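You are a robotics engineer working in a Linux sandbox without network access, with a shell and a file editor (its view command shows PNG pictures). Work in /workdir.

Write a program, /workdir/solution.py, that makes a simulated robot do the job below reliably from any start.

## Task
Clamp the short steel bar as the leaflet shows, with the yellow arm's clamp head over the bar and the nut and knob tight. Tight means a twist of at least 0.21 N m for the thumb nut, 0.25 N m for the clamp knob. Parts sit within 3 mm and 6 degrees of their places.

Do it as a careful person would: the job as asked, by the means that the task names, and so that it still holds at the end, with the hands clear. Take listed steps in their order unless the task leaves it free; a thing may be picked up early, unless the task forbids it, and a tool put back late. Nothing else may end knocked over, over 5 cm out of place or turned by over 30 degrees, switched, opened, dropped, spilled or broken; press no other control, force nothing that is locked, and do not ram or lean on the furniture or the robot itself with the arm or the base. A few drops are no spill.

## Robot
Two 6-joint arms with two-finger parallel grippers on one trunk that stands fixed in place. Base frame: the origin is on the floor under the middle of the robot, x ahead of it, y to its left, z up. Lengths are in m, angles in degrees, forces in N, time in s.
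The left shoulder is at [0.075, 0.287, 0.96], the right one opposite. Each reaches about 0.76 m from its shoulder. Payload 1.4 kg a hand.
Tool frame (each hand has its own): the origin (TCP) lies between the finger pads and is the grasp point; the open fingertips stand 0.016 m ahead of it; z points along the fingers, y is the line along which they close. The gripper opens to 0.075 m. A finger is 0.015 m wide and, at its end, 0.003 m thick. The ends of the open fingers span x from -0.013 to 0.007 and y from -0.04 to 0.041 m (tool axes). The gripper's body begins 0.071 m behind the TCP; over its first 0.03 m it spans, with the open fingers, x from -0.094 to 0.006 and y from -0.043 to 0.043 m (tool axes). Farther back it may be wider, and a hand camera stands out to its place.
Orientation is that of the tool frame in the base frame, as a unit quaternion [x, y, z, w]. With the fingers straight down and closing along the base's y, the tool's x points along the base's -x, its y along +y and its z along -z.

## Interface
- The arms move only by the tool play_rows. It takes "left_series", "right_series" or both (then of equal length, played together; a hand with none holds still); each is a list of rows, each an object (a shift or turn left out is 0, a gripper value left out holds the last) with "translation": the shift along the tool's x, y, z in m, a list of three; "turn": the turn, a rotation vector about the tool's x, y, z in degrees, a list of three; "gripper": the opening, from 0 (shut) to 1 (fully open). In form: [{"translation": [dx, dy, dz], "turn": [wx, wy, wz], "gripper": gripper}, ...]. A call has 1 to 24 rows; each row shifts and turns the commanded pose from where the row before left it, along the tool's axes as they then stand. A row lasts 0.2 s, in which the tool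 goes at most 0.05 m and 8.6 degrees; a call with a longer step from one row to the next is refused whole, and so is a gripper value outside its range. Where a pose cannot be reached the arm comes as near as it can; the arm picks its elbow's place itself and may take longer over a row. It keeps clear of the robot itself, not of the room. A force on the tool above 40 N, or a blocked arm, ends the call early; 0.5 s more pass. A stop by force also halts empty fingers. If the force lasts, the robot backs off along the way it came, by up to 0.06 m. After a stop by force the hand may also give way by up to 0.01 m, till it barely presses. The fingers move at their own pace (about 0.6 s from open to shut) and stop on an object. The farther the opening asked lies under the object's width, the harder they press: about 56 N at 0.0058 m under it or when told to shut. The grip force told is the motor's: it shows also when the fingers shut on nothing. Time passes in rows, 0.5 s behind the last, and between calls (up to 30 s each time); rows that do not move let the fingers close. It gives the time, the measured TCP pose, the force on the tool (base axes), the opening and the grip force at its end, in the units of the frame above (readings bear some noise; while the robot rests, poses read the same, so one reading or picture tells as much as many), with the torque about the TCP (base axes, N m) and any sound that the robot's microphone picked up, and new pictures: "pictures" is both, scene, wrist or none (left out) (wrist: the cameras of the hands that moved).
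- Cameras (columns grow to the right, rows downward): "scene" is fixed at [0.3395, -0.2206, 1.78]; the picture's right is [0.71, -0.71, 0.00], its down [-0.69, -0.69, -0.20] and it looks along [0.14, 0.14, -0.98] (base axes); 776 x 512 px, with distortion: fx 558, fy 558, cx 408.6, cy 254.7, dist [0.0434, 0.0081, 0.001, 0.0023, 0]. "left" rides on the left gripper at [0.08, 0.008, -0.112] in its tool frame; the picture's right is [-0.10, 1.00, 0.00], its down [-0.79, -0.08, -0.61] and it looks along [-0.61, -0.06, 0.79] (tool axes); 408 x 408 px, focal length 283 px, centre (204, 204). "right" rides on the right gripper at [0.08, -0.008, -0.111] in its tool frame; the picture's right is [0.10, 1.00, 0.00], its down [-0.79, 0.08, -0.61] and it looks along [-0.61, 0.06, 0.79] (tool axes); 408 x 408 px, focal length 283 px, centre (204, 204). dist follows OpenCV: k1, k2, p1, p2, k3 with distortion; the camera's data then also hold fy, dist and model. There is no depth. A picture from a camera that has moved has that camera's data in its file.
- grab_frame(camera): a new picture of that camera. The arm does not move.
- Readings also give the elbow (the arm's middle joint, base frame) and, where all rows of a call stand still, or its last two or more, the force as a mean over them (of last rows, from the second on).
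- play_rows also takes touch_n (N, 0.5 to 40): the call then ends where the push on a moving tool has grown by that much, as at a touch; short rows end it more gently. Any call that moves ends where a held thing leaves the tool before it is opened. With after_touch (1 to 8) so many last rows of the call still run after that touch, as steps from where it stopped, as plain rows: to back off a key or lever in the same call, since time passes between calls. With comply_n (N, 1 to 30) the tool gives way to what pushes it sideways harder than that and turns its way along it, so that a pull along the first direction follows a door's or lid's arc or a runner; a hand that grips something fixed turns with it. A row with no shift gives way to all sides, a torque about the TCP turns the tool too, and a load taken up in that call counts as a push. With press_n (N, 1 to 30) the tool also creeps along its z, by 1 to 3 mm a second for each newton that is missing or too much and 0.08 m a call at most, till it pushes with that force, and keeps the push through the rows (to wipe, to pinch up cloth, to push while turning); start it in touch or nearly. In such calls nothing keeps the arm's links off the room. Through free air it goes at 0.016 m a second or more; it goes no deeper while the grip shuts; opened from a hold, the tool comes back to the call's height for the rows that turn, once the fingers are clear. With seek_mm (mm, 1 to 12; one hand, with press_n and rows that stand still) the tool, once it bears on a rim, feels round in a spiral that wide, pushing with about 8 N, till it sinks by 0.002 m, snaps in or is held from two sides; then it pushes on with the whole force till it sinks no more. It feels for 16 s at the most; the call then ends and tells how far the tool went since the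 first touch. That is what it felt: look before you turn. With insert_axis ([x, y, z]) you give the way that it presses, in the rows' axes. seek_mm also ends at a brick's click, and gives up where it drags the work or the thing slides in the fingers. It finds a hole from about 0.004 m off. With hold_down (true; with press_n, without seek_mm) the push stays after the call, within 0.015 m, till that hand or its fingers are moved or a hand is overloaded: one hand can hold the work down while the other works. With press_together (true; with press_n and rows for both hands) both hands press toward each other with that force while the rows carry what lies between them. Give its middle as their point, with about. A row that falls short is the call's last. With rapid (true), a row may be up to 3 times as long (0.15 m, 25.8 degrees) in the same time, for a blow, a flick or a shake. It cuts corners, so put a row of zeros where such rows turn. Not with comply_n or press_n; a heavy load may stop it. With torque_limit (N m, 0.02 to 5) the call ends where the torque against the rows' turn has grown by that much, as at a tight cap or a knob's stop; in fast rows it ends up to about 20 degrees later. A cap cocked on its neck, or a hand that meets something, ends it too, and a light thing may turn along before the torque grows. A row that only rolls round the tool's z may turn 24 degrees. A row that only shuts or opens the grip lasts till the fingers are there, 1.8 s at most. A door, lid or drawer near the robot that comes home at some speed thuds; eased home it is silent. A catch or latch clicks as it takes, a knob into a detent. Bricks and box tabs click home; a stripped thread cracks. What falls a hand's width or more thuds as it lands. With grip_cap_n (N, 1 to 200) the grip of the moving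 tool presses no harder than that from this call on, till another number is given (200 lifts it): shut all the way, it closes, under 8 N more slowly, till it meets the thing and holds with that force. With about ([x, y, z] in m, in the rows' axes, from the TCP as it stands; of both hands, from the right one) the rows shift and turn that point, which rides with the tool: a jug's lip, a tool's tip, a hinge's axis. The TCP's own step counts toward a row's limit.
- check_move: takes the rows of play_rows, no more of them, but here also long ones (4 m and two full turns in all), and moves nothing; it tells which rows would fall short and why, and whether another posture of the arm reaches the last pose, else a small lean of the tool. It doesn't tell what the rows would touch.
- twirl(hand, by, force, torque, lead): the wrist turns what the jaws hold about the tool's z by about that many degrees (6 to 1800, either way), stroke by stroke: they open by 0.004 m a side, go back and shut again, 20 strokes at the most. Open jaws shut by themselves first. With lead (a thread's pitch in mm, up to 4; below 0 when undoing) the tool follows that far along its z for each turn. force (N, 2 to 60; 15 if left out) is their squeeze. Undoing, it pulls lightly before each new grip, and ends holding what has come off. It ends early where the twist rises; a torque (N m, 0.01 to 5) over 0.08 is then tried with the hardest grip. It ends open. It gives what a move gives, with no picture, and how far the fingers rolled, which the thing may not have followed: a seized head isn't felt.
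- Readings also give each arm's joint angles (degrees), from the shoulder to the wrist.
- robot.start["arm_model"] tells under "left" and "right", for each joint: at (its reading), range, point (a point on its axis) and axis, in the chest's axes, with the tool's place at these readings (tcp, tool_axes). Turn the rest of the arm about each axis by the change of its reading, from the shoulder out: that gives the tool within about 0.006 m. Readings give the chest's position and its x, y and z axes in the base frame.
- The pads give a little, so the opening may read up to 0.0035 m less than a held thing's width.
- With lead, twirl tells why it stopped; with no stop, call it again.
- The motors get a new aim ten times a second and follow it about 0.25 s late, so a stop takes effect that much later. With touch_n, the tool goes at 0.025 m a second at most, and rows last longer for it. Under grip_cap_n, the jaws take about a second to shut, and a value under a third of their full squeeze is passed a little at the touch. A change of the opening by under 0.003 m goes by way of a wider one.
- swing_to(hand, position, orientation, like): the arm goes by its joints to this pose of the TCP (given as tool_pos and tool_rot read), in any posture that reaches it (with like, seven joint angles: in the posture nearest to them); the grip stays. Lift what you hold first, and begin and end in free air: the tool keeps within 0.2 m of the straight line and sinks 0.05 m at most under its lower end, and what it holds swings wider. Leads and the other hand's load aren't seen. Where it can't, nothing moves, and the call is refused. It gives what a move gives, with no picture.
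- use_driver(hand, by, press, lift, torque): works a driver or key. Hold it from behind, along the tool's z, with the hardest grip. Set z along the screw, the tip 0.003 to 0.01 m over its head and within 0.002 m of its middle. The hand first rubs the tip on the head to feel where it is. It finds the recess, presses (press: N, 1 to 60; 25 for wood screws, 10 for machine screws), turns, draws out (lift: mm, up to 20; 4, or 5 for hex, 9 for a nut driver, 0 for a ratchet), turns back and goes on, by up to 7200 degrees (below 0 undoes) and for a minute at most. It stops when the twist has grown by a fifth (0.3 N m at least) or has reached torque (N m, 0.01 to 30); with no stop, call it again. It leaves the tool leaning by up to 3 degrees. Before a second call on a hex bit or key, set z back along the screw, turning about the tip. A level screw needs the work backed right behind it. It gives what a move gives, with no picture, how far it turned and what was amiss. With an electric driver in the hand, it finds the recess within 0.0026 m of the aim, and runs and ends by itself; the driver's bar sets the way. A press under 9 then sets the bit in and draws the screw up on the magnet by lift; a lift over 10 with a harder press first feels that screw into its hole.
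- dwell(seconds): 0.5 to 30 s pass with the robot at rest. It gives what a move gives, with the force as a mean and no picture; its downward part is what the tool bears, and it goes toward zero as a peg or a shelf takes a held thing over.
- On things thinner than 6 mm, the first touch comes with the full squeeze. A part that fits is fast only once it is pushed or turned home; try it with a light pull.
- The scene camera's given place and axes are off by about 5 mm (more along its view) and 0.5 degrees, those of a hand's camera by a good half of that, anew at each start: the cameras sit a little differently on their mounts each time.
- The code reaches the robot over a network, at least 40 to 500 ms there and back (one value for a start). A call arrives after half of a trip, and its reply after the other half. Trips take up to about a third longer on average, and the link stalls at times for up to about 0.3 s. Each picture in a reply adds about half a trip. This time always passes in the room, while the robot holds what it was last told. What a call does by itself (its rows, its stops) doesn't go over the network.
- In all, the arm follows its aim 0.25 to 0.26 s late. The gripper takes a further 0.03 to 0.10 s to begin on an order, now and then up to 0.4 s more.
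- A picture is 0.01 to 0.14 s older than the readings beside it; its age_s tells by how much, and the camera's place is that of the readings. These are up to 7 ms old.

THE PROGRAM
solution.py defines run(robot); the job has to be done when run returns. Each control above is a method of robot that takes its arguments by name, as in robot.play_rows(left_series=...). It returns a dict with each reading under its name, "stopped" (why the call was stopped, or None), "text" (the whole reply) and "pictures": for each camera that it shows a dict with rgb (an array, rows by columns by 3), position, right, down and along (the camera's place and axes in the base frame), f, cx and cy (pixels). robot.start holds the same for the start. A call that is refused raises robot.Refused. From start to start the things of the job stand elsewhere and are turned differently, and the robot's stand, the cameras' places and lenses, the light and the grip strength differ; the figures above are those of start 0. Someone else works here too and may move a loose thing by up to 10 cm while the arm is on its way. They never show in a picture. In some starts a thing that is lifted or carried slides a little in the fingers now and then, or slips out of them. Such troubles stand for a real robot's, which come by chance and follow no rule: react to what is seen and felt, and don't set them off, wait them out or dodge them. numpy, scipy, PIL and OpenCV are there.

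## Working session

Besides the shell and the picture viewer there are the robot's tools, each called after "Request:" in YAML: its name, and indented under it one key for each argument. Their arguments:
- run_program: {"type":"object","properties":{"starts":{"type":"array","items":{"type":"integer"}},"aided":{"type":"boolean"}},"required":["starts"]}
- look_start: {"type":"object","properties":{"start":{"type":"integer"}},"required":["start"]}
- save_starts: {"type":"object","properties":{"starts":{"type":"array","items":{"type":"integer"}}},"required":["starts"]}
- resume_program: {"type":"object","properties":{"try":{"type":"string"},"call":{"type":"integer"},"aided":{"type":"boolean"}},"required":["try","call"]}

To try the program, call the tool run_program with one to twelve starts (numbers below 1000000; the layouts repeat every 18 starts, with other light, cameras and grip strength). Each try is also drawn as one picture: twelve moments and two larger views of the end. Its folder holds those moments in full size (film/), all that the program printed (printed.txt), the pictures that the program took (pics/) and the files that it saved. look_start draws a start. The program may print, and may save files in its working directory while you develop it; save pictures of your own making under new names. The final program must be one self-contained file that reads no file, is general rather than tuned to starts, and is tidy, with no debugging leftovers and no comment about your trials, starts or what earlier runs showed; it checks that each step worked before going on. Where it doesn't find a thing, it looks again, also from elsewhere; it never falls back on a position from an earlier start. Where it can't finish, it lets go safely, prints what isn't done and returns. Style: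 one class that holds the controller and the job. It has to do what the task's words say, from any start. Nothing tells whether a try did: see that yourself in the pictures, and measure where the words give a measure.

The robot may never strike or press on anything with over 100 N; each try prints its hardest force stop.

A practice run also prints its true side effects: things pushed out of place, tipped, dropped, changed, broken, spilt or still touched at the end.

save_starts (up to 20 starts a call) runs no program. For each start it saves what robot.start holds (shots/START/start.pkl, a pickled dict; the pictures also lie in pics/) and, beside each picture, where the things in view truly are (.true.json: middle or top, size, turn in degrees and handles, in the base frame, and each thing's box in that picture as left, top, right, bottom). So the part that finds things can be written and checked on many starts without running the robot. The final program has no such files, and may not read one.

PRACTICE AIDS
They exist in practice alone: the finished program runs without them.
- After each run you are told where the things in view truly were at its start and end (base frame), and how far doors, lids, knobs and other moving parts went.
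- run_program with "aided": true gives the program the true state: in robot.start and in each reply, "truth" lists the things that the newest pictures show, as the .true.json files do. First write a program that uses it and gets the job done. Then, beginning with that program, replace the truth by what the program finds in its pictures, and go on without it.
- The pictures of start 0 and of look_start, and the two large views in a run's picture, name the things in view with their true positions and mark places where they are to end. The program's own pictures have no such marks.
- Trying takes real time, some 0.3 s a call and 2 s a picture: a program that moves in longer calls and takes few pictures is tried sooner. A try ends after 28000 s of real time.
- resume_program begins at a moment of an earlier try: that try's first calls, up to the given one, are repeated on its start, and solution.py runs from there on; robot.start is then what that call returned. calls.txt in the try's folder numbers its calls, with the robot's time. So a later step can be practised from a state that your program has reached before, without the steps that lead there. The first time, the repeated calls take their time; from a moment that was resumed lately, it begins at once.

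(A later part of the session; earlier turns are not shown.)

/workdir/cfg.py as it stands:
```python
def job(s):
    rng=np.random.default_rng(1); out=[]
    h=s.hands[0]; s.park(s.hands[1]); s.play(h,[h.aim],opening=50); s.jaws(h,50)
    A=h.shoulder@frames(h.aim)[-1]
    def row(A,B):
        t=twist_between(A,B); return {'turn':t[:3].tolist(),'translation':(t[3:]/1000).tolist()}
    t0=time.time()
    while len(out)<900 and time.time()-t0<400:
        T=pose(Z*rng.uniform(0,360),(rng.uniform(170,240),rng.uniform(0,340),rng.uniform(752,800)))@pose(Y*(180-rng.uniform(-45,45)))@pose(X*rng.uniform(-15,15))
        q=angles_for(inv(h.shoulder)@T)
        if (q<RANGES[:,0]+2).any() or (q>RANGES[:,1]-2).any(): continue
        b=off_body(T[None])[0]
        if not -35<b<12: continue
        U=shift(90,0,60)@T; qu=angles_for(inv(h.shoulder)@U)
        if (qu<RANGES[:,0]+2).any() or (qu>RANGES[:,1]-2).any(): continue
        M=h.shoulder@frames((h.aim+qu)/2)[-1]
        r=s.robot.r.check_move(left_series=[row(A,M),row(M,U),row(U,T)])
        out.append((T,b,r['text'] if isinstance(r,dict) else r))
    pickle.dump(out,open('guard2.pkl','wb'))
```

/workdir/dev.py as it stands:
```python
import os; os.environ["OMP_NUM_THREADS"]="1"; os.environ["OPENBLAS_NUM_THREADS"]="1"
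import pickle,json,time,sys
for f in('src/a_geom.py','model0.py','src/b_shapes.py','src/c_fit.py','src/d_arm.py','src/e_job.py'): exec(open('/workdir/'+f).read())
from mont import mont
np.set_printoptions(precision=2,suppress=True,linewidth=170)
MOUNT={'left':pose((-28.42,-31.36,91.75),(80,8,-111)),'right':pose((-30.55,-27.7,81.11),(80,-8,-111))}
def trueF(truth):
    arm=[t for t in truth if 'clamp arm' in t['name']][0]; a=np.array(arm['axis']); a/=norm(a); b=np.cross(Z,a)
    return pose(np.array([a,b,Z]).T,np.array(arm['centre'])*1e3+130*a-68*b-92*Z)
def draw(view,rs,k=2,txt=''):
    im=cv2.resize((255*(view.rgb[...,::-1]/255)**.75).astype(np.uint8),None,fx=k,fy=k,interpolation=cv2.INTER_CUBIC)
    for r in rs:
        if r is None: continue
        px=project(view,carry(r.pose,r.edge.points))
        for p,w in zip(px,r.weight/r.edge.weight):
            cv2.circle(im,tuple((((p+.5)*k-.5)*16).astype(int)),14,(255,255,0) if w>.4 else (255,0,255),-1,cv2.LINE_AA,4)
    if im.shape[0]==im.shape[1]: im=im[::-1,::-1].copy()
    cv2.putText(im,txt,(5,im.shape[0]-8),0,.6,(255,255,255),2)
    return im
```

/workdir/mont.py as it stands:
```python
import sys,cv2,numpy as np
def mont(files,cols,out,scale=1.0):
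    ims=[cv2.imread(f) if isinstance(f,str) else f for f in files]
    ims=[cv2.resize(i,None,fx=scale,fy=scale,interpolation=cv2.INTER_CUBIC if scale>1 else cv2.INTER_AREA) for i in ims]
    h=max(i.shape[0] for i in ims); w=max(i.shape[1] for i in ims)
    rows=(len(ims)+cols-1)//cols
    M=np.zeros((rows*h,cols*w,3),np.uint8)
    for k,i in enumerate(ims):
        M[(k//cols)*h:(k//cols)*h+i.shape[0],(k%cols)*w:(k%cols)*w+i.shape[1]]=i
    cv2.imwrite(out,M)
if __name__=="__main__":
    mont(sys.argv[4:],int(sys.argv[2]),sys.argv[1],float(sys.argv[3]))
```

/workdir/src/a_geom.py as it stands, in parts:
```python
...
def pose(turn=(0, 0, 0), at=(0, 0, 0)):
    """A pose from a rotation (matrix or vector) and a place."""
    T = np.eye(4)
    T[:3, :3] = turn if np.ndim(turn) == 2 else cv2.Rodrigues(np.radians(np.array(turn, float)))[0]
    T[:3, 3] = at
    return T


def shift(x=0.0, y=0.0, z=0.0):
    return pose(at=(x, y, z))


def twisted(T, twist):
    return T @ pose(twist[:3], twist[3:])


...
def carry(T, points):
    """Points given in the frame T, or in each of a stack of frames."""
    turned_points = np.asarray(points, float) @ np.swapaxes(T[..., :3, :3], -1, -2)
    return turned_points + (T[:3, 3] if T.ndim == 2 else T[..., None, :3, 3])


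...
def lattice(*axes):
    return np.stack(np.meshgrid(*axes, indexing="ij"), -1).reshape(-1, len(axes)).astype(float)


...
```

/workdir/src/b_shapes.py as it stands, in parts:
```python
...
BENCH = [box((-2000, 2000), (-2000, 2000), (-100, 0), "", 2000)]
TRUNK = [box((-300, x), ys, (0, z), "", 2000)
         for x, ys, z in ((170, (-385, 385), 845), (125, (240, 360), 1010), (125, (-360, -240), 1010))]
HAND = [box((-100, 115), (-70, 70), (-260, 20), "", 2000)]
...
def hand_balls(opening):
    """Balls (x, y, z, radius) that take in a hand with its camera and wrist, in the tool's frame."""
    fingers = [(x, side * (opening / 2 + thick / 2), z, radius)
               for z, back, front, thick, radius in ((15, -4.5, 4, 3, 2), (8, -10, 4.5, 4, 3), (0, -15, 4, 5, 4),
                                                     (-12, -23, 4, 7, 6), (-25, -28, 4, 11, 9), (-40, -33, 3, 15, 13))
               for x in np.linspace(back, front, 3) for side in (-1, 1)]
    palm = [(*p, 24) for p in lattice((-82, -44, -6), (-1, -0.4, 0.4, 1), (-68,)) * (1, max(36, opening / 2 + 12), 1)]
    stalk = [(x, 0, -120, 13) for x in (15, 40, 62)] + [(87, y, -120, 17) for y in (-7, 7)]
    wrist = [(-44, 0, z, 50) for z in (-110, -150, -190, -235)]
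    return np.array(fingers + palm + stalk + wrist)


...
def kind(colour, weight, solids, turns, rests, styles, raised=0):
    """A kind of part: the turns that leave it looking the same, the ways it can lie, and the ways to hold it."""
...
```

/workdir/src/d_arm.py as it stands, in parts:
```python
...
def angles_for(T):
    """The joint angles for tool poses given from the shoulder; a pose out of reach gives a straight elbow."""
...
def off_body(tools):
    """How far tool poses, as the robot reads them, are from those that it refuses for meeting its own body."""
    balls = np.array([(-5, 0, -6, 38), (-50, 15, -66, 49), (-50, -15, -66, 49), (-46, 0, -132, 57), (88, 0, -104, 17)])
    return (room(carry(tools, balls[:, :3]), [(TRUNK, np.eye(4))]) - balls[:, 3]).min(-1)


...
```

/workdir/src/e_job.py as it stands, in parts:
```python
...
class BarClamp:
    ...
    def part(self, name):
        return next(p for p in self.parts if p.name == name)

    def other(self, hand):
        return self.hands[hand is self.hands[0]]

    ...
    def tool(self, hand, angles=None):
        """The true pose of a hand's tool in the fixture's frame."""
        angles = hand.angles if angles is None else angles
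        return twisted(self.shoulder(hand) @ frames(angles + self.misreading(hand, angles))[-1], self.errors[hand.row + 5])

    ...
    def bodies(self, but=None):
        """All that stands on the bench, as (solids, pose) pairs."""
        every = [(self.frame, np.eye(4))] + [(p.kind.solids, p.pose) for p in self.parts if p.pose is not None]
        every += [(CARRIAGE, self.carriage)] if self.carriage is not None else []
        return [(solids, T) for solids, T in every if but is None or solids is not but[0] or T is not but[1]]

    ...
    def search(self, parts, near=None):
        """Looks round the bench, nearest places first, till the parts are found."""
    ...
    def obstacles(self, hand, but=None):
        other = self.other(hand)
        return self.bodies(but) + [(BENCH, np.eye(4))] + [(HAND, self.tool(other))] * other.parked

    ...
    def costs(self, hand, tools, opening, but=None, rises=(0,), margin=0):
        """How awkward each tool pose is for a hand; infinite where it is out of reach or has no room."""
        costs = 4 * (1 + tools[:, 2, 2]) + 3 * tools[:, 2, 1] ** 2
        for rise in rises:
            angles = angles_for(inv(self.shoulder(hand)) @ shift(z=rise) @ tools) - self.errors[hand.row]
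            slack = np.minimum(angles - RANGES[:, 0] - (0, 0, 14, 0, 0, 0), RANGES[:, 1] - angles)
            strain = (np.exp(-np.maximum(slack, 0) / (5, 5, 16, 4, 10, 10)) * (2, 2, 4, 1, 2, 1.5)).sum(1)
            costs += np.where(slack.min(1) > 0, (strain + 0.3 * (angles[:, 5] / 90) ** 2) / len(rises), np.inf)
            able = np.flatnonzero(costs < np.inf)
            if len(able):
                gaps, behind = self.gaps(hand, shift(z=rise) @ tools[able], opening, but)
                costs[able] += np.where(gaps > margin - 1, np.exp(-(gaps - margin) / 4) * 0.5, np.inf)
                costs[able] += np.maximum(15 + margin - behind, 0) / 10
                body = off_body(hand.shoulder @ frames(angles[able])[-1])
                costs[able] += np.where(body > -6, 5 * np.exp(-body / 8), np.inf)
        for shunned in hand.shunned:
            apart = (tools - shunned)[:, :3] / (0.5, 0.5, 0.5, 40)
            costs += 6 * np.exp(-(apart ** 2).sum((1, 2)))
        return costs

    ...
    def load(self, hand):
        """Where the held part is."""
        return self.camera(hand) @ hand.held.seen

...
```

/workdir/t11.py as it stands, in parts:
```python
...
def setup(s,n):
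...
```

```bash
cd /workdir && cat > t13.py <<'EOF'
from dev import *
from scipy.optimize import minimize
import re
d=pickle.load(open('runs/030_start13/guard2.pkl','rb'))
T=np.array([x[0] for x in d]); b=np.array([x[1] for x in d]); ok=np.array(['every' in x[2] for x in d])
short=np.array([0 if o else float(re.search(r'short by ([\d.]+)',x[2])[1])*1e3 for x,o in zip(d,ok)])
for lo in range(-35,12,5): m=(b>=lo)&(b<lo+5); print(lo,m.sum(),'ok %.2f'%ok[m].mean(),'short %.0f'%short[m].mean())
for z0,z1 in((752,762),(762,775),(775,800)):
  o=''
  for x0 in range(170,240,8):
    m=(T[:,2,3]>=z0)&(T[:,2,3]<z1)&(T[:,0,3]>=x0)&(T[:,0,3]<x0+8); o+=' %d:%d/%d'%(x0,ok[m].sum(),m.sum())
  print(z0,o)
balls0=np.array([(-5, 0, -6, 38), (-50, 15, -66, 49), (-50, -15, -66, 49), (-46, 0, -132, 57), (88, 0, -104, 17)],float)
def f(p,T=T):
    balls=np.array([(p[0],0,p[1],p[2]),(p[3],p[4],p[5],p[6]),(p[3],-p[4],p[5],p[6]),(p[7],0,p[8],p[9]),(p[10],0,p[11],p[12])])
    P=carry(T,balls[:,:3]); dx=P[...,0]-170; dz=np.maximum(P[...,2]-p[13],p[14]-P[...,2])
    dist=np.hypot(np.maximum(dx,0),np.maximum(dz,0))+np.minimum(np.maximum(dx,dz),0)
    return (dist-balls[:,3]).min(1)
p0=np.array([-5,-6,38,-50,15,-66,49,-46,-132,57,88,-104,17,845,780.])
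y=2*ok-1.
for z in(700,780,800,815):
  p0[14]=z
  r=minimize(lambda p:np.logaddexp(0,-y*f(p)/1.5).sum()+((p-p0)**2).sum()/800,p0,method='Powell'); print(r.x.round(),(np.sign(f(r.x))!=y).sum(),r.fun)
EOF
python3 t13.py
```

```text
-35 119 ok 0.02 short 34
-30 108 ok 0.07 short 24
-25 105 ok 0.16 short 18
-20 106 ok 0.27 short 11
-15 99 ok 0.47 short 7
-10 102 ok 0.64 short 4
-5 98 ok 0.78 short 2
0 62 ok 0.98 short 0
5 69 ok 0.99 short 0
10 32 ok 1.00 short 0
752  170:3/21 178:6/11 186:11/21 194:12/24 202:9/30 210:14/23 218:5/15 226:10/15 234:10/20
762  170:4/24 178:7/24 186:12/31 194:15/30 202:12/29 210:12/19 218:8/22 226:15/25 234:11/19
775  170:7/55 178:14/63 186:16/45 194:36/67 202:41/78 210:47/68 218:23/44 226:23/39 234:22/38
[ -28.  -38.   44.  -32.    0.  -62.   51.  -46. -128.   38.   85. -107.    9.  854.  700.] 69 174.10270407519644
[ -27.  -32.   42.  -33.   -0.  -60.   51.  -32. -130.   39.   82. -106.   10.  851.  792.] 70 170.95475921208185
[ -27.  -29.   41.  -33.   -0.  -60.   51.  -46. -123.   38.   80. -105.   12.  850.  792.] 70 171.12038020261923
[ -27.  -51.   48.  -67.   22.  -55.   26.  -42. -135.   37.   86.  -98.    9.  845.  794.] 59 166.19961466157778
```

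```bash
cd /workdir && python3 - <<'EOF'
p='src/b_shapes.py'; s=open(p).read()
i=s.index('    palm = [(*p, 24)'); j=s.index('    return np.array(fingers + palm')
s=s[:i]+'''    fingers += [(x, side * (opening / 2 + 11), -57, 14) for x in range(-78, 6, 20) for side in (-1, 1)]
    palm = [(*p, 18) for p in lattice(range(-80, 0, 24), (-28, 0, 28), (-80,))]
    stalk = [(x, 0, -120, 13) for x in (15, 40, 62)] + [(87, y, -120, 15) for y in (-7, 7)]
    wrist = [(-44, 0, z, radius) for z, radius in ((-115, 36), (-150, 44), (-190, 48), (-235, 48))]
'''+s[j:]
open(p,'w').write(s)
EOF
cat > t13.py <<'EOF'
from dev import *
from scipy.optimize import minimize
import re
d=pickle.load(open('runs/030_start13/guard2.pkl','rb'))
g=pickle.load(open('guard.pkl','rb')); print([np.shape(x) for x in g], g[1][:10])
T=np.array([x[0] for x in d]); ok=np.array(['every' in x[2] for x in d])
short=np.array([0 if o else float(re.search(r'short by ([\d.]+)',x[2])[1])*1e3 for x,o in zip(d,ok)])
y=2*ok-1.
for op in(0,50,75):
  B=hand_balls(op); P=carry(T,B[:,:3])
  def f(p):
    dx=P[...,0]-p[0]; dz=np.maximum(P[...,2]-p[1],p[2]-P[...,2])
    dist=np.hypot(np.maximum(dx,0),np.maximum(dz,0))+np.minimum(np.maximum(dx,dz),0)
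    return (dist-B[:,3]).min(1)-p[3]
  for z in(780,820):
    p0=np.array([170,845,z,10.])
    r=minimize(lambda p:np.logaddexp(0,-y*f(p)/1.5).sum(),p0,method='Nelder-Mead'); v=f(r.x); print(op,r.x.round(1),(np.sign(v)!=y).sum(),r.fun,np.sort(v[~ok])[-5:],np.sort(v[ok])[:5])
EOF
python3 t13.py
```

```text
[(409, 4, 4), (1405, 4, 4)] [[[  -0.56   -0.83    0.    244.31]
  [  -0.83    0.56    0.   -160.32]
  [  -0.01    0.     -1.    745.  ]
  [   0.      0.      0.      1.  ]]

 [[  -0.56   -0.83    0.    244.31]
  [  -0.83    0.56    0.   -160.32]
  [  -0.01    0.     -1.    785.  ]
  [   0.      0.      0.      1.  ]]

 [[  -0.56   -0.83    0.    244.31]
  [  -0.83    0.56    0.   -160.32]
  [  -0.01    0.     -1.    825.  ]
  [   0.      0.      0.      1.  ]]

 [[  -0.56   -0.83    0.    244.31]
  [  -0.83    0.56    0.   -160.32]
  [  -0.01    0.     -1.    865.  ]
  [   0.      0.      0.      1.  ]]

 [[  -0.56   -0.83    0.    244.31]
  [  -0.83    0.56    0.   -160.32]
  [  -0.01    0.     -1.    905.  ]
  [   0.      0.      0.      1.  ]]

 [[  -0.42   -0.86    0.29  281.55]
  [  -0.71    0.51    0.48   -2.32]
  [  -0.56    0.     -0.83  745.  ]
  [   0.      0.      0.      1.  ]]

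 [[  -0.42   -0.86    0.29  281.55]
  [  -0.71    0.51    0.48   -2.32]
  [  -0.56    0.     -0.83  785.  ]
  [   0.      0.      0.      1.  ]]

 [[  -0.42   -0.86    0.29  281.55]
  [  -0.71    0.51    0.48   -2.32]
  [  -0.56    0.     -0.83  825.  ]
  [   0.      0.      0.      1.  ]]

 [[  -0.42   -0.86    0.29  281.55]
  [  -0.71    0.51    0.48   -2.32]
  [  -0.56    0.     -0.83  865.  ]
  [   0.      0.      0.      1.  ]]

 [[  -0.42   -0.86    0.29  281.55]
  [  -0.71    0.51    0.48   -2.32]
  [  -0.56    0.     -0.83  905.  ]
  [   0.      0.      0.      1.  ]]]
0 [182.8 871.5 778.7 -12.6] 78 244.07271781530528 [ 5.23  5.7   5.73  6.54 13.43] [-19.62 -19.13 -16.5  -13.18 -12.58]
0 [181.9 869.7 788.  -11.3] 79 246.62014582605866 [ 5.19  5.33  6.    6.02 13.18] [-20.16 -19.67 -16.57 -13.72 -13.11]
50 [154.5 852.2 797.9   7.6] 39 127.70419150784768 [ 2.98  3.43  4.3  11.49 15.9 ] [-11.62 -11.13  -7.31  -6.17  -4.79]
50 [154.5 852.2 797.9   7.6] 39 127.70419150674394 [ 2.98  3.43  4.3  11.49 15.9 ] [-11.62 -11.13  -7.31  -6.18  -4.79]
75 [146.9 854.9 788.5   5.7] 39 102.34415295115238 [ 2.14  4.    9.15 15.11 17.21] [-3.13 -2.57 -2.55 -2.16 -2.14]
75 [182.  817.7 859.3  11.6] 240 671.422058893925 [17.98 18.05 20.39 21.38 27.89] [-17.59 -11.23 -10.13  -6.98  -6.61]
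```

```bash
cd /workdir && cat > t13.py <<'EOF'
from dev import *
from scipy.optimize import minimize
import re
d=pickle.load(open('runs/030_start13/guard2.pkl','rb'))
g=[np.array(x) for x in pickle.load(open('guard.pkl','rb'))]
T=np.array([x[0] for x in d]); ok=np.array(['every' in x[2] for x in d]); y=2*ok-1.
def bx(P,lo,hi):
    q=np.maximum(np.array(lo)-P,P-np.array(hi)); return norm(np.maximum(q,0),axis=-1)+np.minimum(q.max(-1),0)
for op in(60,68,75):
  B=hand_balls(op); P=[carry(t,B[:,:3]) for t in(T,*g)]
  for p in P: p[...,1]=abs(p[...,1])
  def f(p,P): return (np.minimum(bx(P,(-300,-400,p[2]),(p[0],p[4],p[1])),bx(P,(-300,p[5],p[2]),(p[6],p[7],p[8])))-B[:,3]).min(1)-p[3]
  p0=np.array([147,855,788,6.,370,250,110,340,1000])
  def L(p): return np.logaddexp(0,-y*f(p,P[0])/1.5).sum()+np.log1p((f(p,P[1])/3)**2).sum()+np.minimum(np.logaddexp(0,-f(p,P[2])/1.5),4).sum()
  r=minimize(L,p0,method='Powell',options=dict(xtol=.1,ftol=1e-3)); v=f(r.x,P[0]); print(op,r.x.round(1),(np.sign(v)!=y).sum(),round(r.fun),np.percentile(f(r.x,P[1]),[2,10,50,90,98]),np.percentile(f(r.x,P[2]),[0,1,3]),np.sort(v[~ok])[-6:])
print(np.percentile(off_body(g[0]),[2,10,50,90,98]))
bad=np.argsort(-np.where(ok,-99,v))[:5]
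for i in bad: print(T[i,:3,3],angles_for(inv(shift(75,287,960))@T[i]).round(),d[i][2][30:130])
EOF
python3 t13.py
```

```text
60 [ 177.2  876.2  780.6  -17.6  420.4  233.3  117.4  350.9 1035. ] 42 395 [-5.01 -2.79  0.82  7.2  12.86] [-4.21  2.58 12.03] [0.55 0.65 1.02 1.07 2.31 2.96]
68 [ 170.   871.6  789.8  -13.1  429.1  221.2  111.1  346.2 1030.1] 36 381 [-5.4  -2.54  0.89  6.8  11.59] [-1.52  3.6  10.97] [-0.24  0.12  0.16  1.02  1.87  2.49]
75 [ 161.4  865.3  784.3   -6.7  425.4  240.2  104.9  340.6 1024.8] 42 385 [-4.81 -2.6   1.01  6.69 12.59] [-0.75  5.2  13.05] [-0.1   0.18  1.08  1.96  2.33  2.97]
[-17.36  -6.5   -0.48   7.77  18.42]
[199.94 246.16 763.11] [ -8.   1. 150.  25.   0. -30.] w 3 (row 3: the arm would meet the robot's body; short by 0.009 m and 0.0 degrees; no clear posture 
[216.75 223.72 784.21] [-22. -12. 151.  27.  -7. -35.] w 3 (row 3: the arm would meet the robot's body; short by 0.012 m and 0.0 degrees; no clear posture 
[233.08 222.73 787.5 ] [ -37.    6.  136.   50.  -30. -103.] w 3 (row 3: the arm would meet the robot's body; short by 0.013 m and 0.0 degrees; no clear posture 
[202.89 205.99 761.57] [-25.   6. 144.  25.   1. -20.] w 3 (row 3: the arm would meet the robot's body; short by 0.006 m and 0.0 degrees; no clear posture 
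[176.17 276.79 786.36] [ 10.  27. 126.  57.   8.  -8.] w 3 (row 3: the arm would meet the robot's body; short by 0.005 m and 0.0 degrees; no clear posture 
```

```bash
cd /workdir && python3 - <<'EOF'
p='src/b_shapes.py'; s=open(p).read()
s=s.replace('''TRUNK = [box((-300, x), ys, (0, z), "", 2000)
         for x, ys, z in ((170, (-385, 385), 845), (125, (240, 360), 1010), (125, (-360, -240), 1010))]''','''TRUNK = [box((-300, x), ys, (791, z), "", 2000)
         for x, ys, z in ((155, (-419, 419), 859), (100, (245, 335), 1020), (100, (-335, -245), 1020))]''')
open(p,'w').write(s)
p='src/d_arm.py'; s=open(p).read()
s=s.replace('''    balls = np.array([(-5, 0, -6, 38), (-50, 15, -66, 49), (-50, -15, -66, 49), (-46, 0, -132, 57), (88, 0, -104, 17)])
''','''    balls = hand_balls(75)
''')
open(p,'w').write(s)
p='src/e_job.py'; s=open(p).read()
s=s.replace('''np.where(body > -6, 5 * np.exp(-body / 8), np.inf)''','''np.where(body > 2, 6 * np.exp(-body / 7), np.inf)''')
s=s.replace('''        other = self.other(hand)
        return self.bodies(but) + [(BENCH, np.eye(4))] + [(HAND, self.tool(other))] * other.parked''','''        other, base = self.other(hand), inv(twisted(self.fixture, self.errors[0]))
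        return self.bodies(but) + [(BENCH, np.eye(4)), (TRUNK, base)] + [(HAND, self.tool(other))] * other.parked''')
open(p,'w').write(s)
EOF
sed -i 's/w,22)/w,16)/' t11.py; python3 t11.py
```

```text
 0 |bloc L359 0 0|bloc L215 -10 1|stop L375 10 4|nut R529 20 1|pin R589 40 1|ram R624 44 2|knob R611 40 1
 1 |bloc L272 10 1|bloc L249 -10 0|stop L157 -20 1|nut R494 20 1|pin R608 40 2|ram R637 48 2|knob L701 -40 inf
 2 |bloc L217 -10 0|bloc L247 -20 2|stop L345 20 3|nut L701 -40 inf|pin R564 30 1|ram R594 40 1|knob R482 20 0
 3 |bloc L200 -10 1|bloc L236 -10 1|stop L350 0 0|nut R587 40 1|pin L634 48 2|ram R685 60 3|knob L654 52 2
 4 |bloc L295 -20 1|bloc L230 -10 0|stop L214 10 1|nut R560 30 1|pin R564 30 1|ram R595 40 1|knob L662 -40 inf
 5 |bloc L260 0 0|bloc L265 -20 1|stop L174 -20 1|nut R656 52 2|pin R564 30 1|ram R595 40 1|knob R451 10 0
 6 |bloc L236 -10 1|bloc L324 30 1|stop L260 20 1|nut R477 20 1|pin R564 30 1|ram R595 40 1|knob R629 44 2
 7 |bloc L260 -20 1|bloc L211 -10 1|stop L269 -10 0|nut R656 48 4|pin R564 30 1|ram R595 40 1|knob R467 10 0
 8 |bloc L282 0 0|bloc L427 30 11|stop L219 -10 0|nut R449 10 0|pin R608 40 2|ram R637 48 2|knob R578 30 1
 9 |bloc R531 30 1|bloc R391 0 0|stop L444 10 0|nut R533 30 1|pin R450 10 1|ram R477 20 0|knob R456 10 0
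10 |bloc R341 0 0|bloc R478 20 1|stop L416 10 0|nut R568 30 1|pin R450 10 1|ram R477 20 0|knob R267 -10 0
11 |bloc L301 -10 0|bloc L288 0 1|stop L179 -20 2|nut R492 20 1|pin R564 30 1|ram R595 40 1|knob R665 52 2
12 |bloc L285 0 0|bloc L283 -20 0| end s ?|nut R594 40 1|pin R589 40 1|ram R624 44 2|knob R489 20 0
13 |bloc L299 -10 0|bloc L206 -20 2|stop L271 0 0|nut R598 40 1|pin R564 30 1|ram R595 40 1|knob L660 -40 inf
14 |bloc R368 0 0|bloc R420 0 0|stop R577 40 4|nut R558 30 1|pin R429 10 0|ram R463 20 0|knob R395 10 0
15 |bloc L277 -20 1|bloc L136 -20 2|stop L313 0 0|nut R499 20 1|pin R564 30 1|ram R595 40 1|knob R683 56 4
16 |bloc R237 -10 0|bloc R501 30 6|stop R353 0 0|nut R567 30 1|pin R418 10 0|ram R460 20 0|knob R391 10 0
17 |bloc L266 -10 1|bloc L243 -20 1|stop L193 -20 1|nut R492 20 1|pin R608 40 2|ram R637 48 2|knob R702 56 4
```

```bash
cd /workdir && cat > t14.py <<'EOF'
from t11 import *
for n,name in((1,'clamp knob'),(4,'clamp knob'),(13,'clamp knob'),(15,'clamp knob'),(17,'clamp knob'),(2,'thumb nut'),(7,'thumb nut')):
    F=setup(s,n); p=s.part(name); w=p.pose
    for q in s.parts[:-1]:
        if name=='clamp knob' or q is p: q.pose=None
    print(n,w[:2,3])
    for roll in(0,-15,15,-30,30,-45,45):
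      o=''
      for z,tip in((14,0),(22,0),(22,5)) if name=='clamp knob' else((11.5,0),(14,0),(12,5)):
        G=[(lean,az,pose(Z*az,(0,0,z))@pose(Y*(180-lean))@pose(Z*roll)@pose(at=-PAD-tip*Z)) for lean in range(30,70,2) for az in range(0,360,5)]
        c=s.costs(s.hands[1],np.array([w@g[2] for g in G]),p.kind.grips[0].width+16,(p.kind.solids,w),(0,HOVER)); i=c.argmin()
        o+=f' | z{z} tip{tip} '+(f'c{c[i]:.1f} lean{G[i][0]} az{G[i][1]} n{(c<99).sum()}' if c[i]<99 else '-')
      print('   roll',roll,o)
EOF
python3 t14.py
```

```text
1 [131.63 111.84]
   roll 0  | z14 tip0 - | z22 tip0 c6.0 lean58 az110 n1 | z22 tip5 c4.2 lean58 az105 n3
   roll -15  | z14 tip0 - | z22 tip0 c5.1 lean58 az110 n1 | z22 tip5 c4.2 lean58 az110 n6
   roll 15  | z14 tip0 - | z22 tip0 - | z22 tip5 c4.8 lean56 az100 n5
   roll -30  | z14 tip0 - | z22 tip0 c4.7 lean58 az110 n3 | z22 tip5 c4.0 lean60 az110 n13
   roll 30  | z14 tip0 - | z22 tip0 c6.3 lean56 az100 n1 | z22 tip5 c5.0 lean56 az95 n4
   roll -45  | z14 tip0 - | z22 tip0 - | z22 tip5 c4.9 lean52 az105 n8
   roll 45  | z14 tip0 - | z22 tip0 - | z22 tip5 c6.7 lean52 az95 n1
4 [124.56 123.15]
   roll 0  | z14 tip0 - | z22 tip0 - | z22 tip5 -
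   roll -15  | z14 tip0 - | z22 tip0 - | z22 tip5 -
   roll 15  | z14 tip0 - | z22 tip0 c4.8 lean54 az130 n1 | z22 tip5 c3.8 lean56 az130 n7
   roll -30  | z14 tip0 - | z22 tip0 - | z22 tip5 c4.5 lean50 az135 n4
   roll 30  | z14 tip0 - | z22 tip0 c4.6 lean60 az130 n4 | z22 tip5 c4.1 lean60 az130 n9
   roll -45  | z14 tip0 - | z22 tip0 - | z22 tip5 c3.9 lean48 az130 n23
   roll 45  | z14 tip0 - | z22 tip0 - | z22 tip5 c5.4 lean52 az125 n1
13 [119.61 122.45]
   roll 0  | z14 tip0 - | z22 tip0 - | z22 tip5 -
   roll -15  | z14 tip0 - | z22 tip0 - | z22 tip5 -
   roll 15  | z14 tip0 - | z22 tip0 - | z22 tip5 -
   roll -30  | z14 tip0 - | z22 tip0 - | z22 tip5 c5.1 lean50 az115 n2
   roll 30  | z14 tip0 - | z22 tip0 - | z22 tip5 -
   roll -45  | z14 tip0 - | z22 tip0 - | z22 tip5 c4.1 lean48 az110 n21
   roll 45  | z14 tip0 - | z22 tip0 - | z22 tip5 -
15 [163.45 129.52]
   roll 0  | z14 tip0 c4.3 lean54 az200 n8 | z22 tip0 c3.8 lean56 az200 n13 | z22 tip5 c3.1 lean56 az200 n13
   roll -15  | z14 tip0 - | z22 tip0 c5.5 lean48 az195 n3 | z22 tip5 c3.2 lean56 az210 n15
   roll 15  | z14 tip0 - | z22 tip0 c3.8 lean54 az205 n21 | z22 tip5 c3.1 lean54 az205 n27
   roll -30  | z14 tip0 - | z22 tip0 c7.7 lean58 az240 n1 | z22 tip5 c5.8 lean60 az240 n2
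   roll 30  | z14 tip0 - | z22 tip0 c4.3 lean60 az215 n48 | z22 tip5 c3.5 lean58 az210 n49
   roll -45  | z14 tip0 - | z22 tip0 - | z22 tip5 c4.4 lean52 az225 n8
   roll 45  | z14 tip0 - | z22 tip0 - | z22 tip5 c4.5 lean52 az200 n35
17 [191.73  87.09]
   roll 0  | z14 tip0 c4.4 lean54 az295 n4 | z22 tip0 c3.6 lean56 az295 n16 | z22 tip5 c3.2 lean58 az295 n25
   roll -15  | z14 tip0 - | z22 tip0 c3.6 lean58 az295 n23 | z22 tip5 c3.2 lean58 az295 n31
   roll 15  | z14 tip0 - | z22 tip0 c3.9 lean58 az295 n14 | z22 tip5 c3.7 lean58 az300 n22
   roll -30  | z14 tip0 - | z22 tip0 c4.0 lean60 az300 n31 | z22 tip5 c3.6 lean58 az300 n36
   roll 30  | z14 tip0 - | z22 tip0 - | z22 tip5 c5.1 lean52 az275 n5
   roll -45  | z14 tip0 - | z22 tip0 - | z22 tip5 c4.7 lean52 az300 n7
   roll 45  | z14 tip0 - | z22 tip0 - | z22 tip5 -
2 [305.58  66.59]
   roll 0  | z11.5 tip0 c4.4 lean54 az345 n6 | z14 tip0 c4.2 lean54 az345 n6 | z12 tip5 c3.6 lean54 az345 n9
   roll -15  | z11.5 tip0 - | z14 tip0 - | z12 tip5 c3.8 lean56 az350 n21
   roll 15  | z11.5 tip0 - | z14 tip0 - | z12 tip5 c3.8 lean56 az340 n14
   roll -30  | z11.5 tip0 - | z14 tip0 - | z12 tip5 -
   roll 30  | z11.5 tip0 - | z14 tip0 - | z12 tip5 -
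   roll -45  | z11.5 tip0 - | z14 tip0 - | z12 tip5 -
   roll 45  | z11.5 tip0 - | z14 tip0 - | z12 tip5 -
7 [218.6   70.12]
   roll 0  | z11.5 tip0 c3.4 lean48 az265 n5 | z14 tip0 c3.1 lean50 az265 n8 | z12 tip5 c3.0 lean50 az265 n10
   roll -15  | z11.5 tip0 - | z14 tip0 c3.4 lean42 az300 n8 | z12 tip5 c3.0 lean52 az270 n11
   roll 15  | z11.5 tip0 - | z14 tip0 c4.0 lean46 az260 n3 | z12 tip5 c3.7 lean46 az260 n2
   roll -30  | z11.5 tip0 - | z14 tip0 - | z12 tip5 -
   roll 30  | z11.5 tip0 - | z14 tip0 - | z12 tip5 -
   roll -45  | z11.5 tip0 - | z14 tip0 - | z12 tip5 -
   roll 45  | z11.5 tip0 - | z14 tip0 - | z12 tip5 -
```

```bash
cd /workdir && ls && wc -l src/* harness.py cfg.py && cat src/a_geom.py src/b_shapes.py
```

```text
__pycache__
ba.py
base.py
cams.pkl
cfg.py
col.py
crop.py
dev.py
e.py
fing.pkl
g.py
guard.pkl
harness.py
kin.py
lay.py
m
model0.py
mont.py
o
obs.pkl
pics
rect.py
runs
shots
sm
solution.py
src
start0
t.py
t10.py
t11.py
t12.py
t13.py
t14.py
t2.py
t3.py
t4.py
t5.py
t6.py
t7.py
t8.py
t9.py
v
zoom.py
  147 src/a_geom.py
  106 src/b_shapes.py
  251 src/c_fit.py
   62 src/d_arm.py
  699 src/e_job.py
  143 harness.py
   19 cfg.py
 1427 total
"""Builds the bar clamp as its leaflet shows.

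Lengths are in mm and angles in degrees.  A pose is a 4 x 4 matrix; a twist is a small turn followed
by a small shift, six numbers in the axes of the pose that it changes.
"""
from types import SimpleNamespace as Record

import cv2
import numpy as np
from numpy.linalg import inv, norm
from scipy.ndimage import gaussian_filter1d
from scipy.optimize import least_squares
from scipy.spatial import ConvexHull
from scipy.spatial.transform import Rotation

X, Y, Z = np.eye(3)


# ---------------------------------------------------------------- poses

def pose(turn=(0, 0, 0), at=(0, 0, 0)):
    """A pose from a rotation (matrix or vector) and a place."""
    T = np.eye(4)
    T[:3, :3] = turn if np.ndim(turn) == 2 else cv2.Rodrigues(np.radians(np.array(turn, float)))[0]
    T[:3, 3] = at
    return T


def shift(x=0.0, y=0.0, z=0.0):
    return pose(at=(x, y, z))


def twisted(T, twist):
    return T @ pose(twist[:3], twist[3:])


def twist_between(A, B):
    D = inv(A) @ B
    return np.r_[Rotation.from_matrix(D[:3, :3]).as_rotvec(degrees=True), D[:3, 3]]


def carry(T, points):
    """Points given in the frame T, or in each of a stack of frames."""
    turned_points = np.asarray(points, float) @ np.swapaxes(T[..., :3, :3], -1, -2)
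    return turned_points + (T[:3, 3] if T.ndim == 2 else T[..., None, :3, 3])


def adjoint(T):
    """Takes twists in the axes of T to the axes that T is given in."""
    R = T[:3, :3]
    return np.block([[R, np.zeros((3, 3))], [np.radians(np.cross(T[:3, 3], R.T).T), R]])


def spread(turn, move, about=np.eye(4)):
    """The covariance of a twist that scatters so much in the axes of the pose `about`."""
    A = adjoint(about)
    return A @ np.diag(np.r_[np.ones(3) * turn, np.ones(3) * move] ** 2) @ A.T


def heading(vector):
    return np.degrees(np.arctan2(vector[1], vector[0]))


def wrapped(angle, period=360):
    return (angle + period / 2) % period - period / 2


def lattice(*axes):
    return np.stack(np.meshgrid(*axes, indexing="ij"), -1).reshape(-1, len(axes)).astype(float)


# ---------------------------------------------------------------- convex solids

def solid(corners, colour, step=3.0):
    """The hull of some corners, with its faces and with points along its edges."""
    corners = np.asarray(corners, float)
    hull = ConvexHull(corners)
    _, first, face = np.unique(hull.equations.round(4) + 0.0, axis=0, return_index=True, return_inverse=True)
    face = face.ravel()
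    points, tangents, sides = [], [], []
    for i, (triangle, neighbours) in enumerate(zip(hull.simplices, hull.neighbors)):
        for k, j in enumerate(neighbours):
            if face[i] < face[j]:
                a, b = corners[np.delete(triangle, k)]
                n = max(1, round(norm(b - a) / step))
                points += [a + (b - a) * (m + 0.5) / n for m in range(n)]
                tangents += [(b - a) / norm(b - a)] * n
                sides += [(face[i], face[j])] * n
    planes, sides = hull.equations[first], np.array(sides)
    middle = (corners.min(0) + corners.max(0)) / 2
    return Record(corners=corners, colour=colour, planes=planes, middle=middle, half=corners.max(0) - middle,
                  radius=norm(corners - middle, axis=1).max(), points=np.array(points),
                  tangents=np.array(tangents), sides=sides,
                  sharp=(planes[sides[:, 0], :3] * planes[sides[:, 1], :3]).sum(1) < 0.85)


def box(xs, ys, zs, colour, step=3.0):
    return solid(lattice(xs, ys, zs), colour, step)


def turned(profile, colour, at=(0, 0), lying=False, facets=24):
    """A round solid from (radius, height) pairs, upright or lying along y."""
    angle = np.arange(facets) * 2 * np.pi / facets
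    corners = np.vstack([np.c_[at[0] + 1.005 * r * np.cos(angle), at[1] + 1.005 * r * np.sin(angle),
                               np.full(facets, h)] for r, h in profile])
    return solid(corners[:, [0, 2, 1]] if lying else corners, colour, 2.5)


def disc(radius, height, colour, at=(0, 0)):
    """A flat round mark, as the mouth of a hole."""
    return turned([(radius, height - 0.3), (radius, height + 0.05)], colour, at, facets=16)


def cast(bodies, rays):
    """Follows rays from the camera into (solids, pose) pairs: depth, colour and normal of the first hit."""
    depth = np.full(len(rays), np.inf)
    colours = np.full(len(rays), "", object)
    normals = np.zeros((len(rays), 3))
    length = norm(rays, axis=1)
    for solids, T in bodies:
        eye, local = inv(T)[:3, 3], rays @ T[:3, :3]
        for s in solids:
            to = s.middle - eye
            near = np.flatnonzero(to @ to - (np.maximum(local @ to, 0) / length) ** 2 < s.radius ** 2)
            if len(near):
                slope = local[near] @ s.planes[:, :3].T + 1e-12
                reach = -(s.planes[:, :3] @ eye + s.planes[:, 3]) / slope
                entries = np.where(slope < 0, reach, -np.inf)
                entry = entries.max(1)
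                hit = (entry < np.where(slope > 0, reach, np.inf).min(1)) & (entry > 1) & (entry < depth[near])
                depth[near[hit]], colours[near[hit]] = entry[hit], s.colour
                normals[near[hit]] = s.planes[entries[hit].argmax(1), :3] @ T[:3, :3].T
    return depth, colours, normals


def room(points, bodies):
    """How far points lie outside the boxes round the solids of (solids, pose) pairs."""
    flat, least = points.reshape(-1, 3), np.full(points.size // 3, 90.0)
    for solids, T in bodies:
        local = carry(inv(T), flat)
        low, high = local.min(0) - 90, local.max(0) + 90
        for s in solids:
            if (s.middle + s.half > low).all() and (s.middle - s.half < high).all():
                x, y, z = (np.abs(local - s.middle) - s.half).T
                outside = np.sqrt(np.maximum(x, 0) ** 2 + np.maximum(y, 0) ** 2 + np.maximum(z, 0) ** 2)
                least = np.minimum(least, outside + np.minimum(np.maximum(np.maximum(x, y), z), 0))
    return least.reshape(points.shape[:-1])
# ---------------------------------------------------------------- what the things look like
# The fixture's frame lies on the table under the clamp head's working place: x along the bridge, y toward it.
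# A part's frame lies in the middle of its underside.

COLOURS = {"": (70, 85, 64), "plate": (95, 88, 73), "red": (138, 38, 20), "yellow": (175, 150, 8),
           "white": (175, 160, 135), "dark": (42, 40, 36), "steel": (140, 135, 113), "wood": (122, 88, 50),
           "blue": (30, 60, 100), "orange": (185, 70, 20), "brass": (150, 110, 30), "cherry": (170, 43, 26),
           "hand": (45, 43, 40), "finger": (55, 52, 48), "hole": (0, 0, 0)}
PLATE_TOP, PARKED, PIN_HOLE, DOWEL, STUD = 12, -130.2, 115.2, -78, -110


def fixture_solids():
    solids = [box((-190, 90), (-135, 135), (0, PLATE_TOP), "plate", 4),
              box((-142.6, -57.7), (-115.3, -95.4), (11, 12.1), "dark"),
              turned([(3.5, 11), (3.5, 25), (2.5, 26)], "steel", (0, DOWEL), facets=16),
              turned([(3.85, 11), (3.85, 46), (2.85, 47)], "steel", (0, STUD), facets=16),
              box((-190, 90), (100.1, 130.3), (78.6, 104), "red", 4), disc(4.5, 104, "hole", (0, PIN_HOLE))]
    solids += [box(xs, (100.1, 130.3), (11, 79.6), "red", 4) for xs in ((-190, -160.3), (60.3, 90))]
    for x, y in lattice((-172.5, 72.5), (-117.5, 70)):
        solids += [turned([(8.3, 11), (8.3, 13)], "white", (x, y), facets=16),
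                   solid([(x + 6.7 * np.cos(a), y + 6.7 * np.sin(a), z)
                          for a in np.radians(np.arange(40, 400, 60)) for z in (12, 17.6)], "dark")]
    for side in (-1, 1):
        solids.append(box((24.3 * side, 27.9 * side), (99.9, 130.5), (79.6, 104.2), "white"))
        for y in (-38, 38):
            solids += [box((23.15 * side, 27.8 * side), (y - 17.7, y + 17.7), (11, 16.4), "plate"),
                       box((-27.8, 27.8), (y + 13.15 * side, y + 17.7 * side), (11, 16.4), "plate")]
    return solids


def carriage_solids(x=0):
    return [box((x - 23.9, x + 23.9), (91.5, 139), (71, 116.2), "yellow"), disc(4.5, 116.2, "hole", (x, PIN_HOLE)),
            box((x - 11.4, x + 11.4), (10, 100), (79.5, 101.4), "yellow"),
            turned([(19.8, 72.8), (19.8, 104.5)], "yellow", (x, 0), facets=32),
            turned([(11.85, 103.5), (11.85, 115.3), (10.35, 116.8)], "steel", (x, 0)), disc(8.4, 116.8, "hole", (x, 0))]


def finger_solids(opening, colour, pad=0):
    """Both fingers in the tool's frame, made thicker all round by `pad`."""
    levels = [(16.3 + pad, -6, 5.3, 3), (-13.3, -27.7, 7.6, 6.6), (-49.9, -45, 11.6, 17.7), (-70, -60, 14, 24)]
    return [solid([(x, side * (opening / 2 + y), z) for z, back, front, thick in pair
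                   for x in (back - pad, front + pad) for y in (-pad, thick + pad)], colour, 2 + 50 * pad)
            for side in (-1, 1) for pair in zip(levels, levels[1:])]


FIXTURE, CARRIAGE = fixture_solids(), carriage_solids()
BENCH = [box((-2000, 2000), (-2000, 2000), (-100, 0), "", 2000)]
TRUNK = [box((-300, x), ys, (791, z), "", 2000)
         for x, ys, z in ((155, (-419, 419), 859), (100, (245, 335), 1020), (100, (-335, -245), 1020))]
HAND = [box((-100, 115), (-70, 70), (-260, 20), "", 2000)]
STAGING = [(-75, -65), (-135, -75), (-245, -120), (-330, -50), (145, -85), (145, 75)]
PALM = [box((-100, 14), (-75, 75), (-105, -63), "hand", 200)]
PAD = np.array([-1.5, 0, 8])
LEANS = (*range(-40, 40, 10), *range(40, 65, 4))


def hand_balls(opening):
    """Balls (x, y, z, radius) that take in a hand with its camera and wrist, in the tool's frame."""
    fingers = [(x, side * (opening / 2 + thick / 2), z, radius)
               for z, back, front, thick, radius in ((15, -4.5, 4, 3, 2), (8, -10, 4.5, 4, 3), (0, -15, 4, 5, 4),
                                                     (-12, -23, 4, 7, 6), (-25, -28, 4, 11, 9), (-40, -33, 3, 15, 13))
               for x in np.linspace(back, front, 3) for side in (-1, 1)]
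    fingers += [(x, side * (opening / 2 + 11), -57, 14) for x in range(-78, 6, 20) for side in (-1, 1)]
    palm = [(*p, 18) for p in lattice(range(-80, 0, 24), (-28, 0, 28), (-80,))]
    stalk = [(x, 0, -120, 13) for x in (15, 40, 62)] + [(87, y, -120, 15) for y in (-7, 7)]
    wrist = [(-44, 0, z, radius) for z, radius in ((-115, 36), (-150, 44), (-190, 48), (-235, 48))]
    return np.array(fingers + palm + stalk + wrist)


def grip(point, closing, lean, width):
    """A way to hold a part: the pads at a point, closing level along a heading, the fingers leaning from upright."""
    tool = pose(Z * (closing - 90), point) @ pose(Y * (180 - lean)) @ pose(at=-PAD)
    return Record(tool=tool, lean=lean, width=width, point=np.array(point, float))


def kind(colour, weight, solids, turns, rests, styles, raised=0):
    """A kind of part: the turns that leave it looking the same, the ways it can lie, and the ways to hold it."""
    corners = np.vstack([s.corners for s in solids])
    low, high = corners.min(0), corners.max(0)
    rests = [shift(z=raised)] + [shift(z=-carry(pose(turn), corners)[:, 2].min()) @ pose(turn) for turn in rests]
    grips = [grip(point, closing, lean, width) for point, closing, width in styles for lean in LEANS]
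    return Record(colour=colour, weight=weight, solids=solids, turns=np.array(turns), rests=rests, grips=grips,
                  middle=(low + high) / 2, size=high - low, corners=corners, round=len(turns) == 36,
                  contrast=0.5 if colour == "steel" else 1)


def part_kinds():
    halves, rounds = [pose(), pose(Z * 180)], [pose(Z * a) for a in range(0, 360, 10)]
    rolls = [shift(z=12.5) @ pose(Y * a) @ shift(z=-12.5) @ half for a in range(0, 360, 15) for half in halves]
    vee = [solid([(side * x, y, z) for y in (-12.2, 12.2)
                  for x, z in ((0, 0.5), (22.2, 0.5), (22.2, 29.9), (17.6, 29.9), (0, 12.3))], "blue", 2) for side in (-1, 1)]
    stop = [box((-14, 14), (-32, 32), (0, 26), "orange", 2)] + [disc(4.9, 26, "hole", (0, y)) for y in (-16, 16)]
    nut = [turned([(13.7, 4.2), (13.7, 15)], "brass"), turned([(8, 0), (8, 4.5)], "brass"), disc(4.4, 15, "hole")]
    bar = [turned([(12.45, -59.7), (12.45, 59.7)], "steel", (0, 12.5), lying=True)]
    pin = [turned([(10.8, 30), (10.8, 48), (8.8, 50)], "cherry"), turned([(3, 0), (4, 1.5), (4, 31)], "steel", facets=16)]
    ram = [turned([(6, 0), (7, 1), (7, 71), (6, 72)], "steel", facets=16)]
    knob = [turned([(20, 0), (20, 20)], "dark", facets=32), turned([(18.8, 19), (18.8, 27.3)], "dark", facets=32)]
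    return {"vee block": kind("blue", 1.8, vee, halves, [X * 90, Y * 90, X * 180],
                              [((0, 0, 18), 0, 45), ((14, 0, 13), 90, 25), ((-14, 0, 13), 90, 25)]),
            "end stop": kind("orange", 2.0, stop, halves, [Y * 90, X * 90], [((0, 0, 15), 0, 28), ((0, 16, 17), 0, 28), ((0, -16, 17), 0, 28), ((0, 0, 17), 90, 64)]),
            "thumb nut": kind("brass", 0.6, nut, rounds, [X * 90], [((0, 0, 11.5), 0, 27), ((0, 0, 15), 0, 27)]),
            "steel bar": kind("steel", 4.5, bar, rolls, [0 * Z], [((0, 0, 12.5), 0, 25)], raised=7.7),
            "index pin": kind("cherry", 0.3, pin, rounds, [X * 90, X * 180], [((0, 0, 43), 0, 22)]),
            "ram": kind("steel", 0.8, ram, rounds, [X * 90], [((0, 0, 66), 0, 14)]),
            "clamp knob": kind("dark", 0.6, knob, rounds, [X * 90], [((0, 0, 14), 0, 40), ((0, 0, 24), 0, 40)]),
            "holder": kind("wood", 0, [box((-50, 50), (-16, 16), (0, 32), "wood")], halves, [], [])}
```

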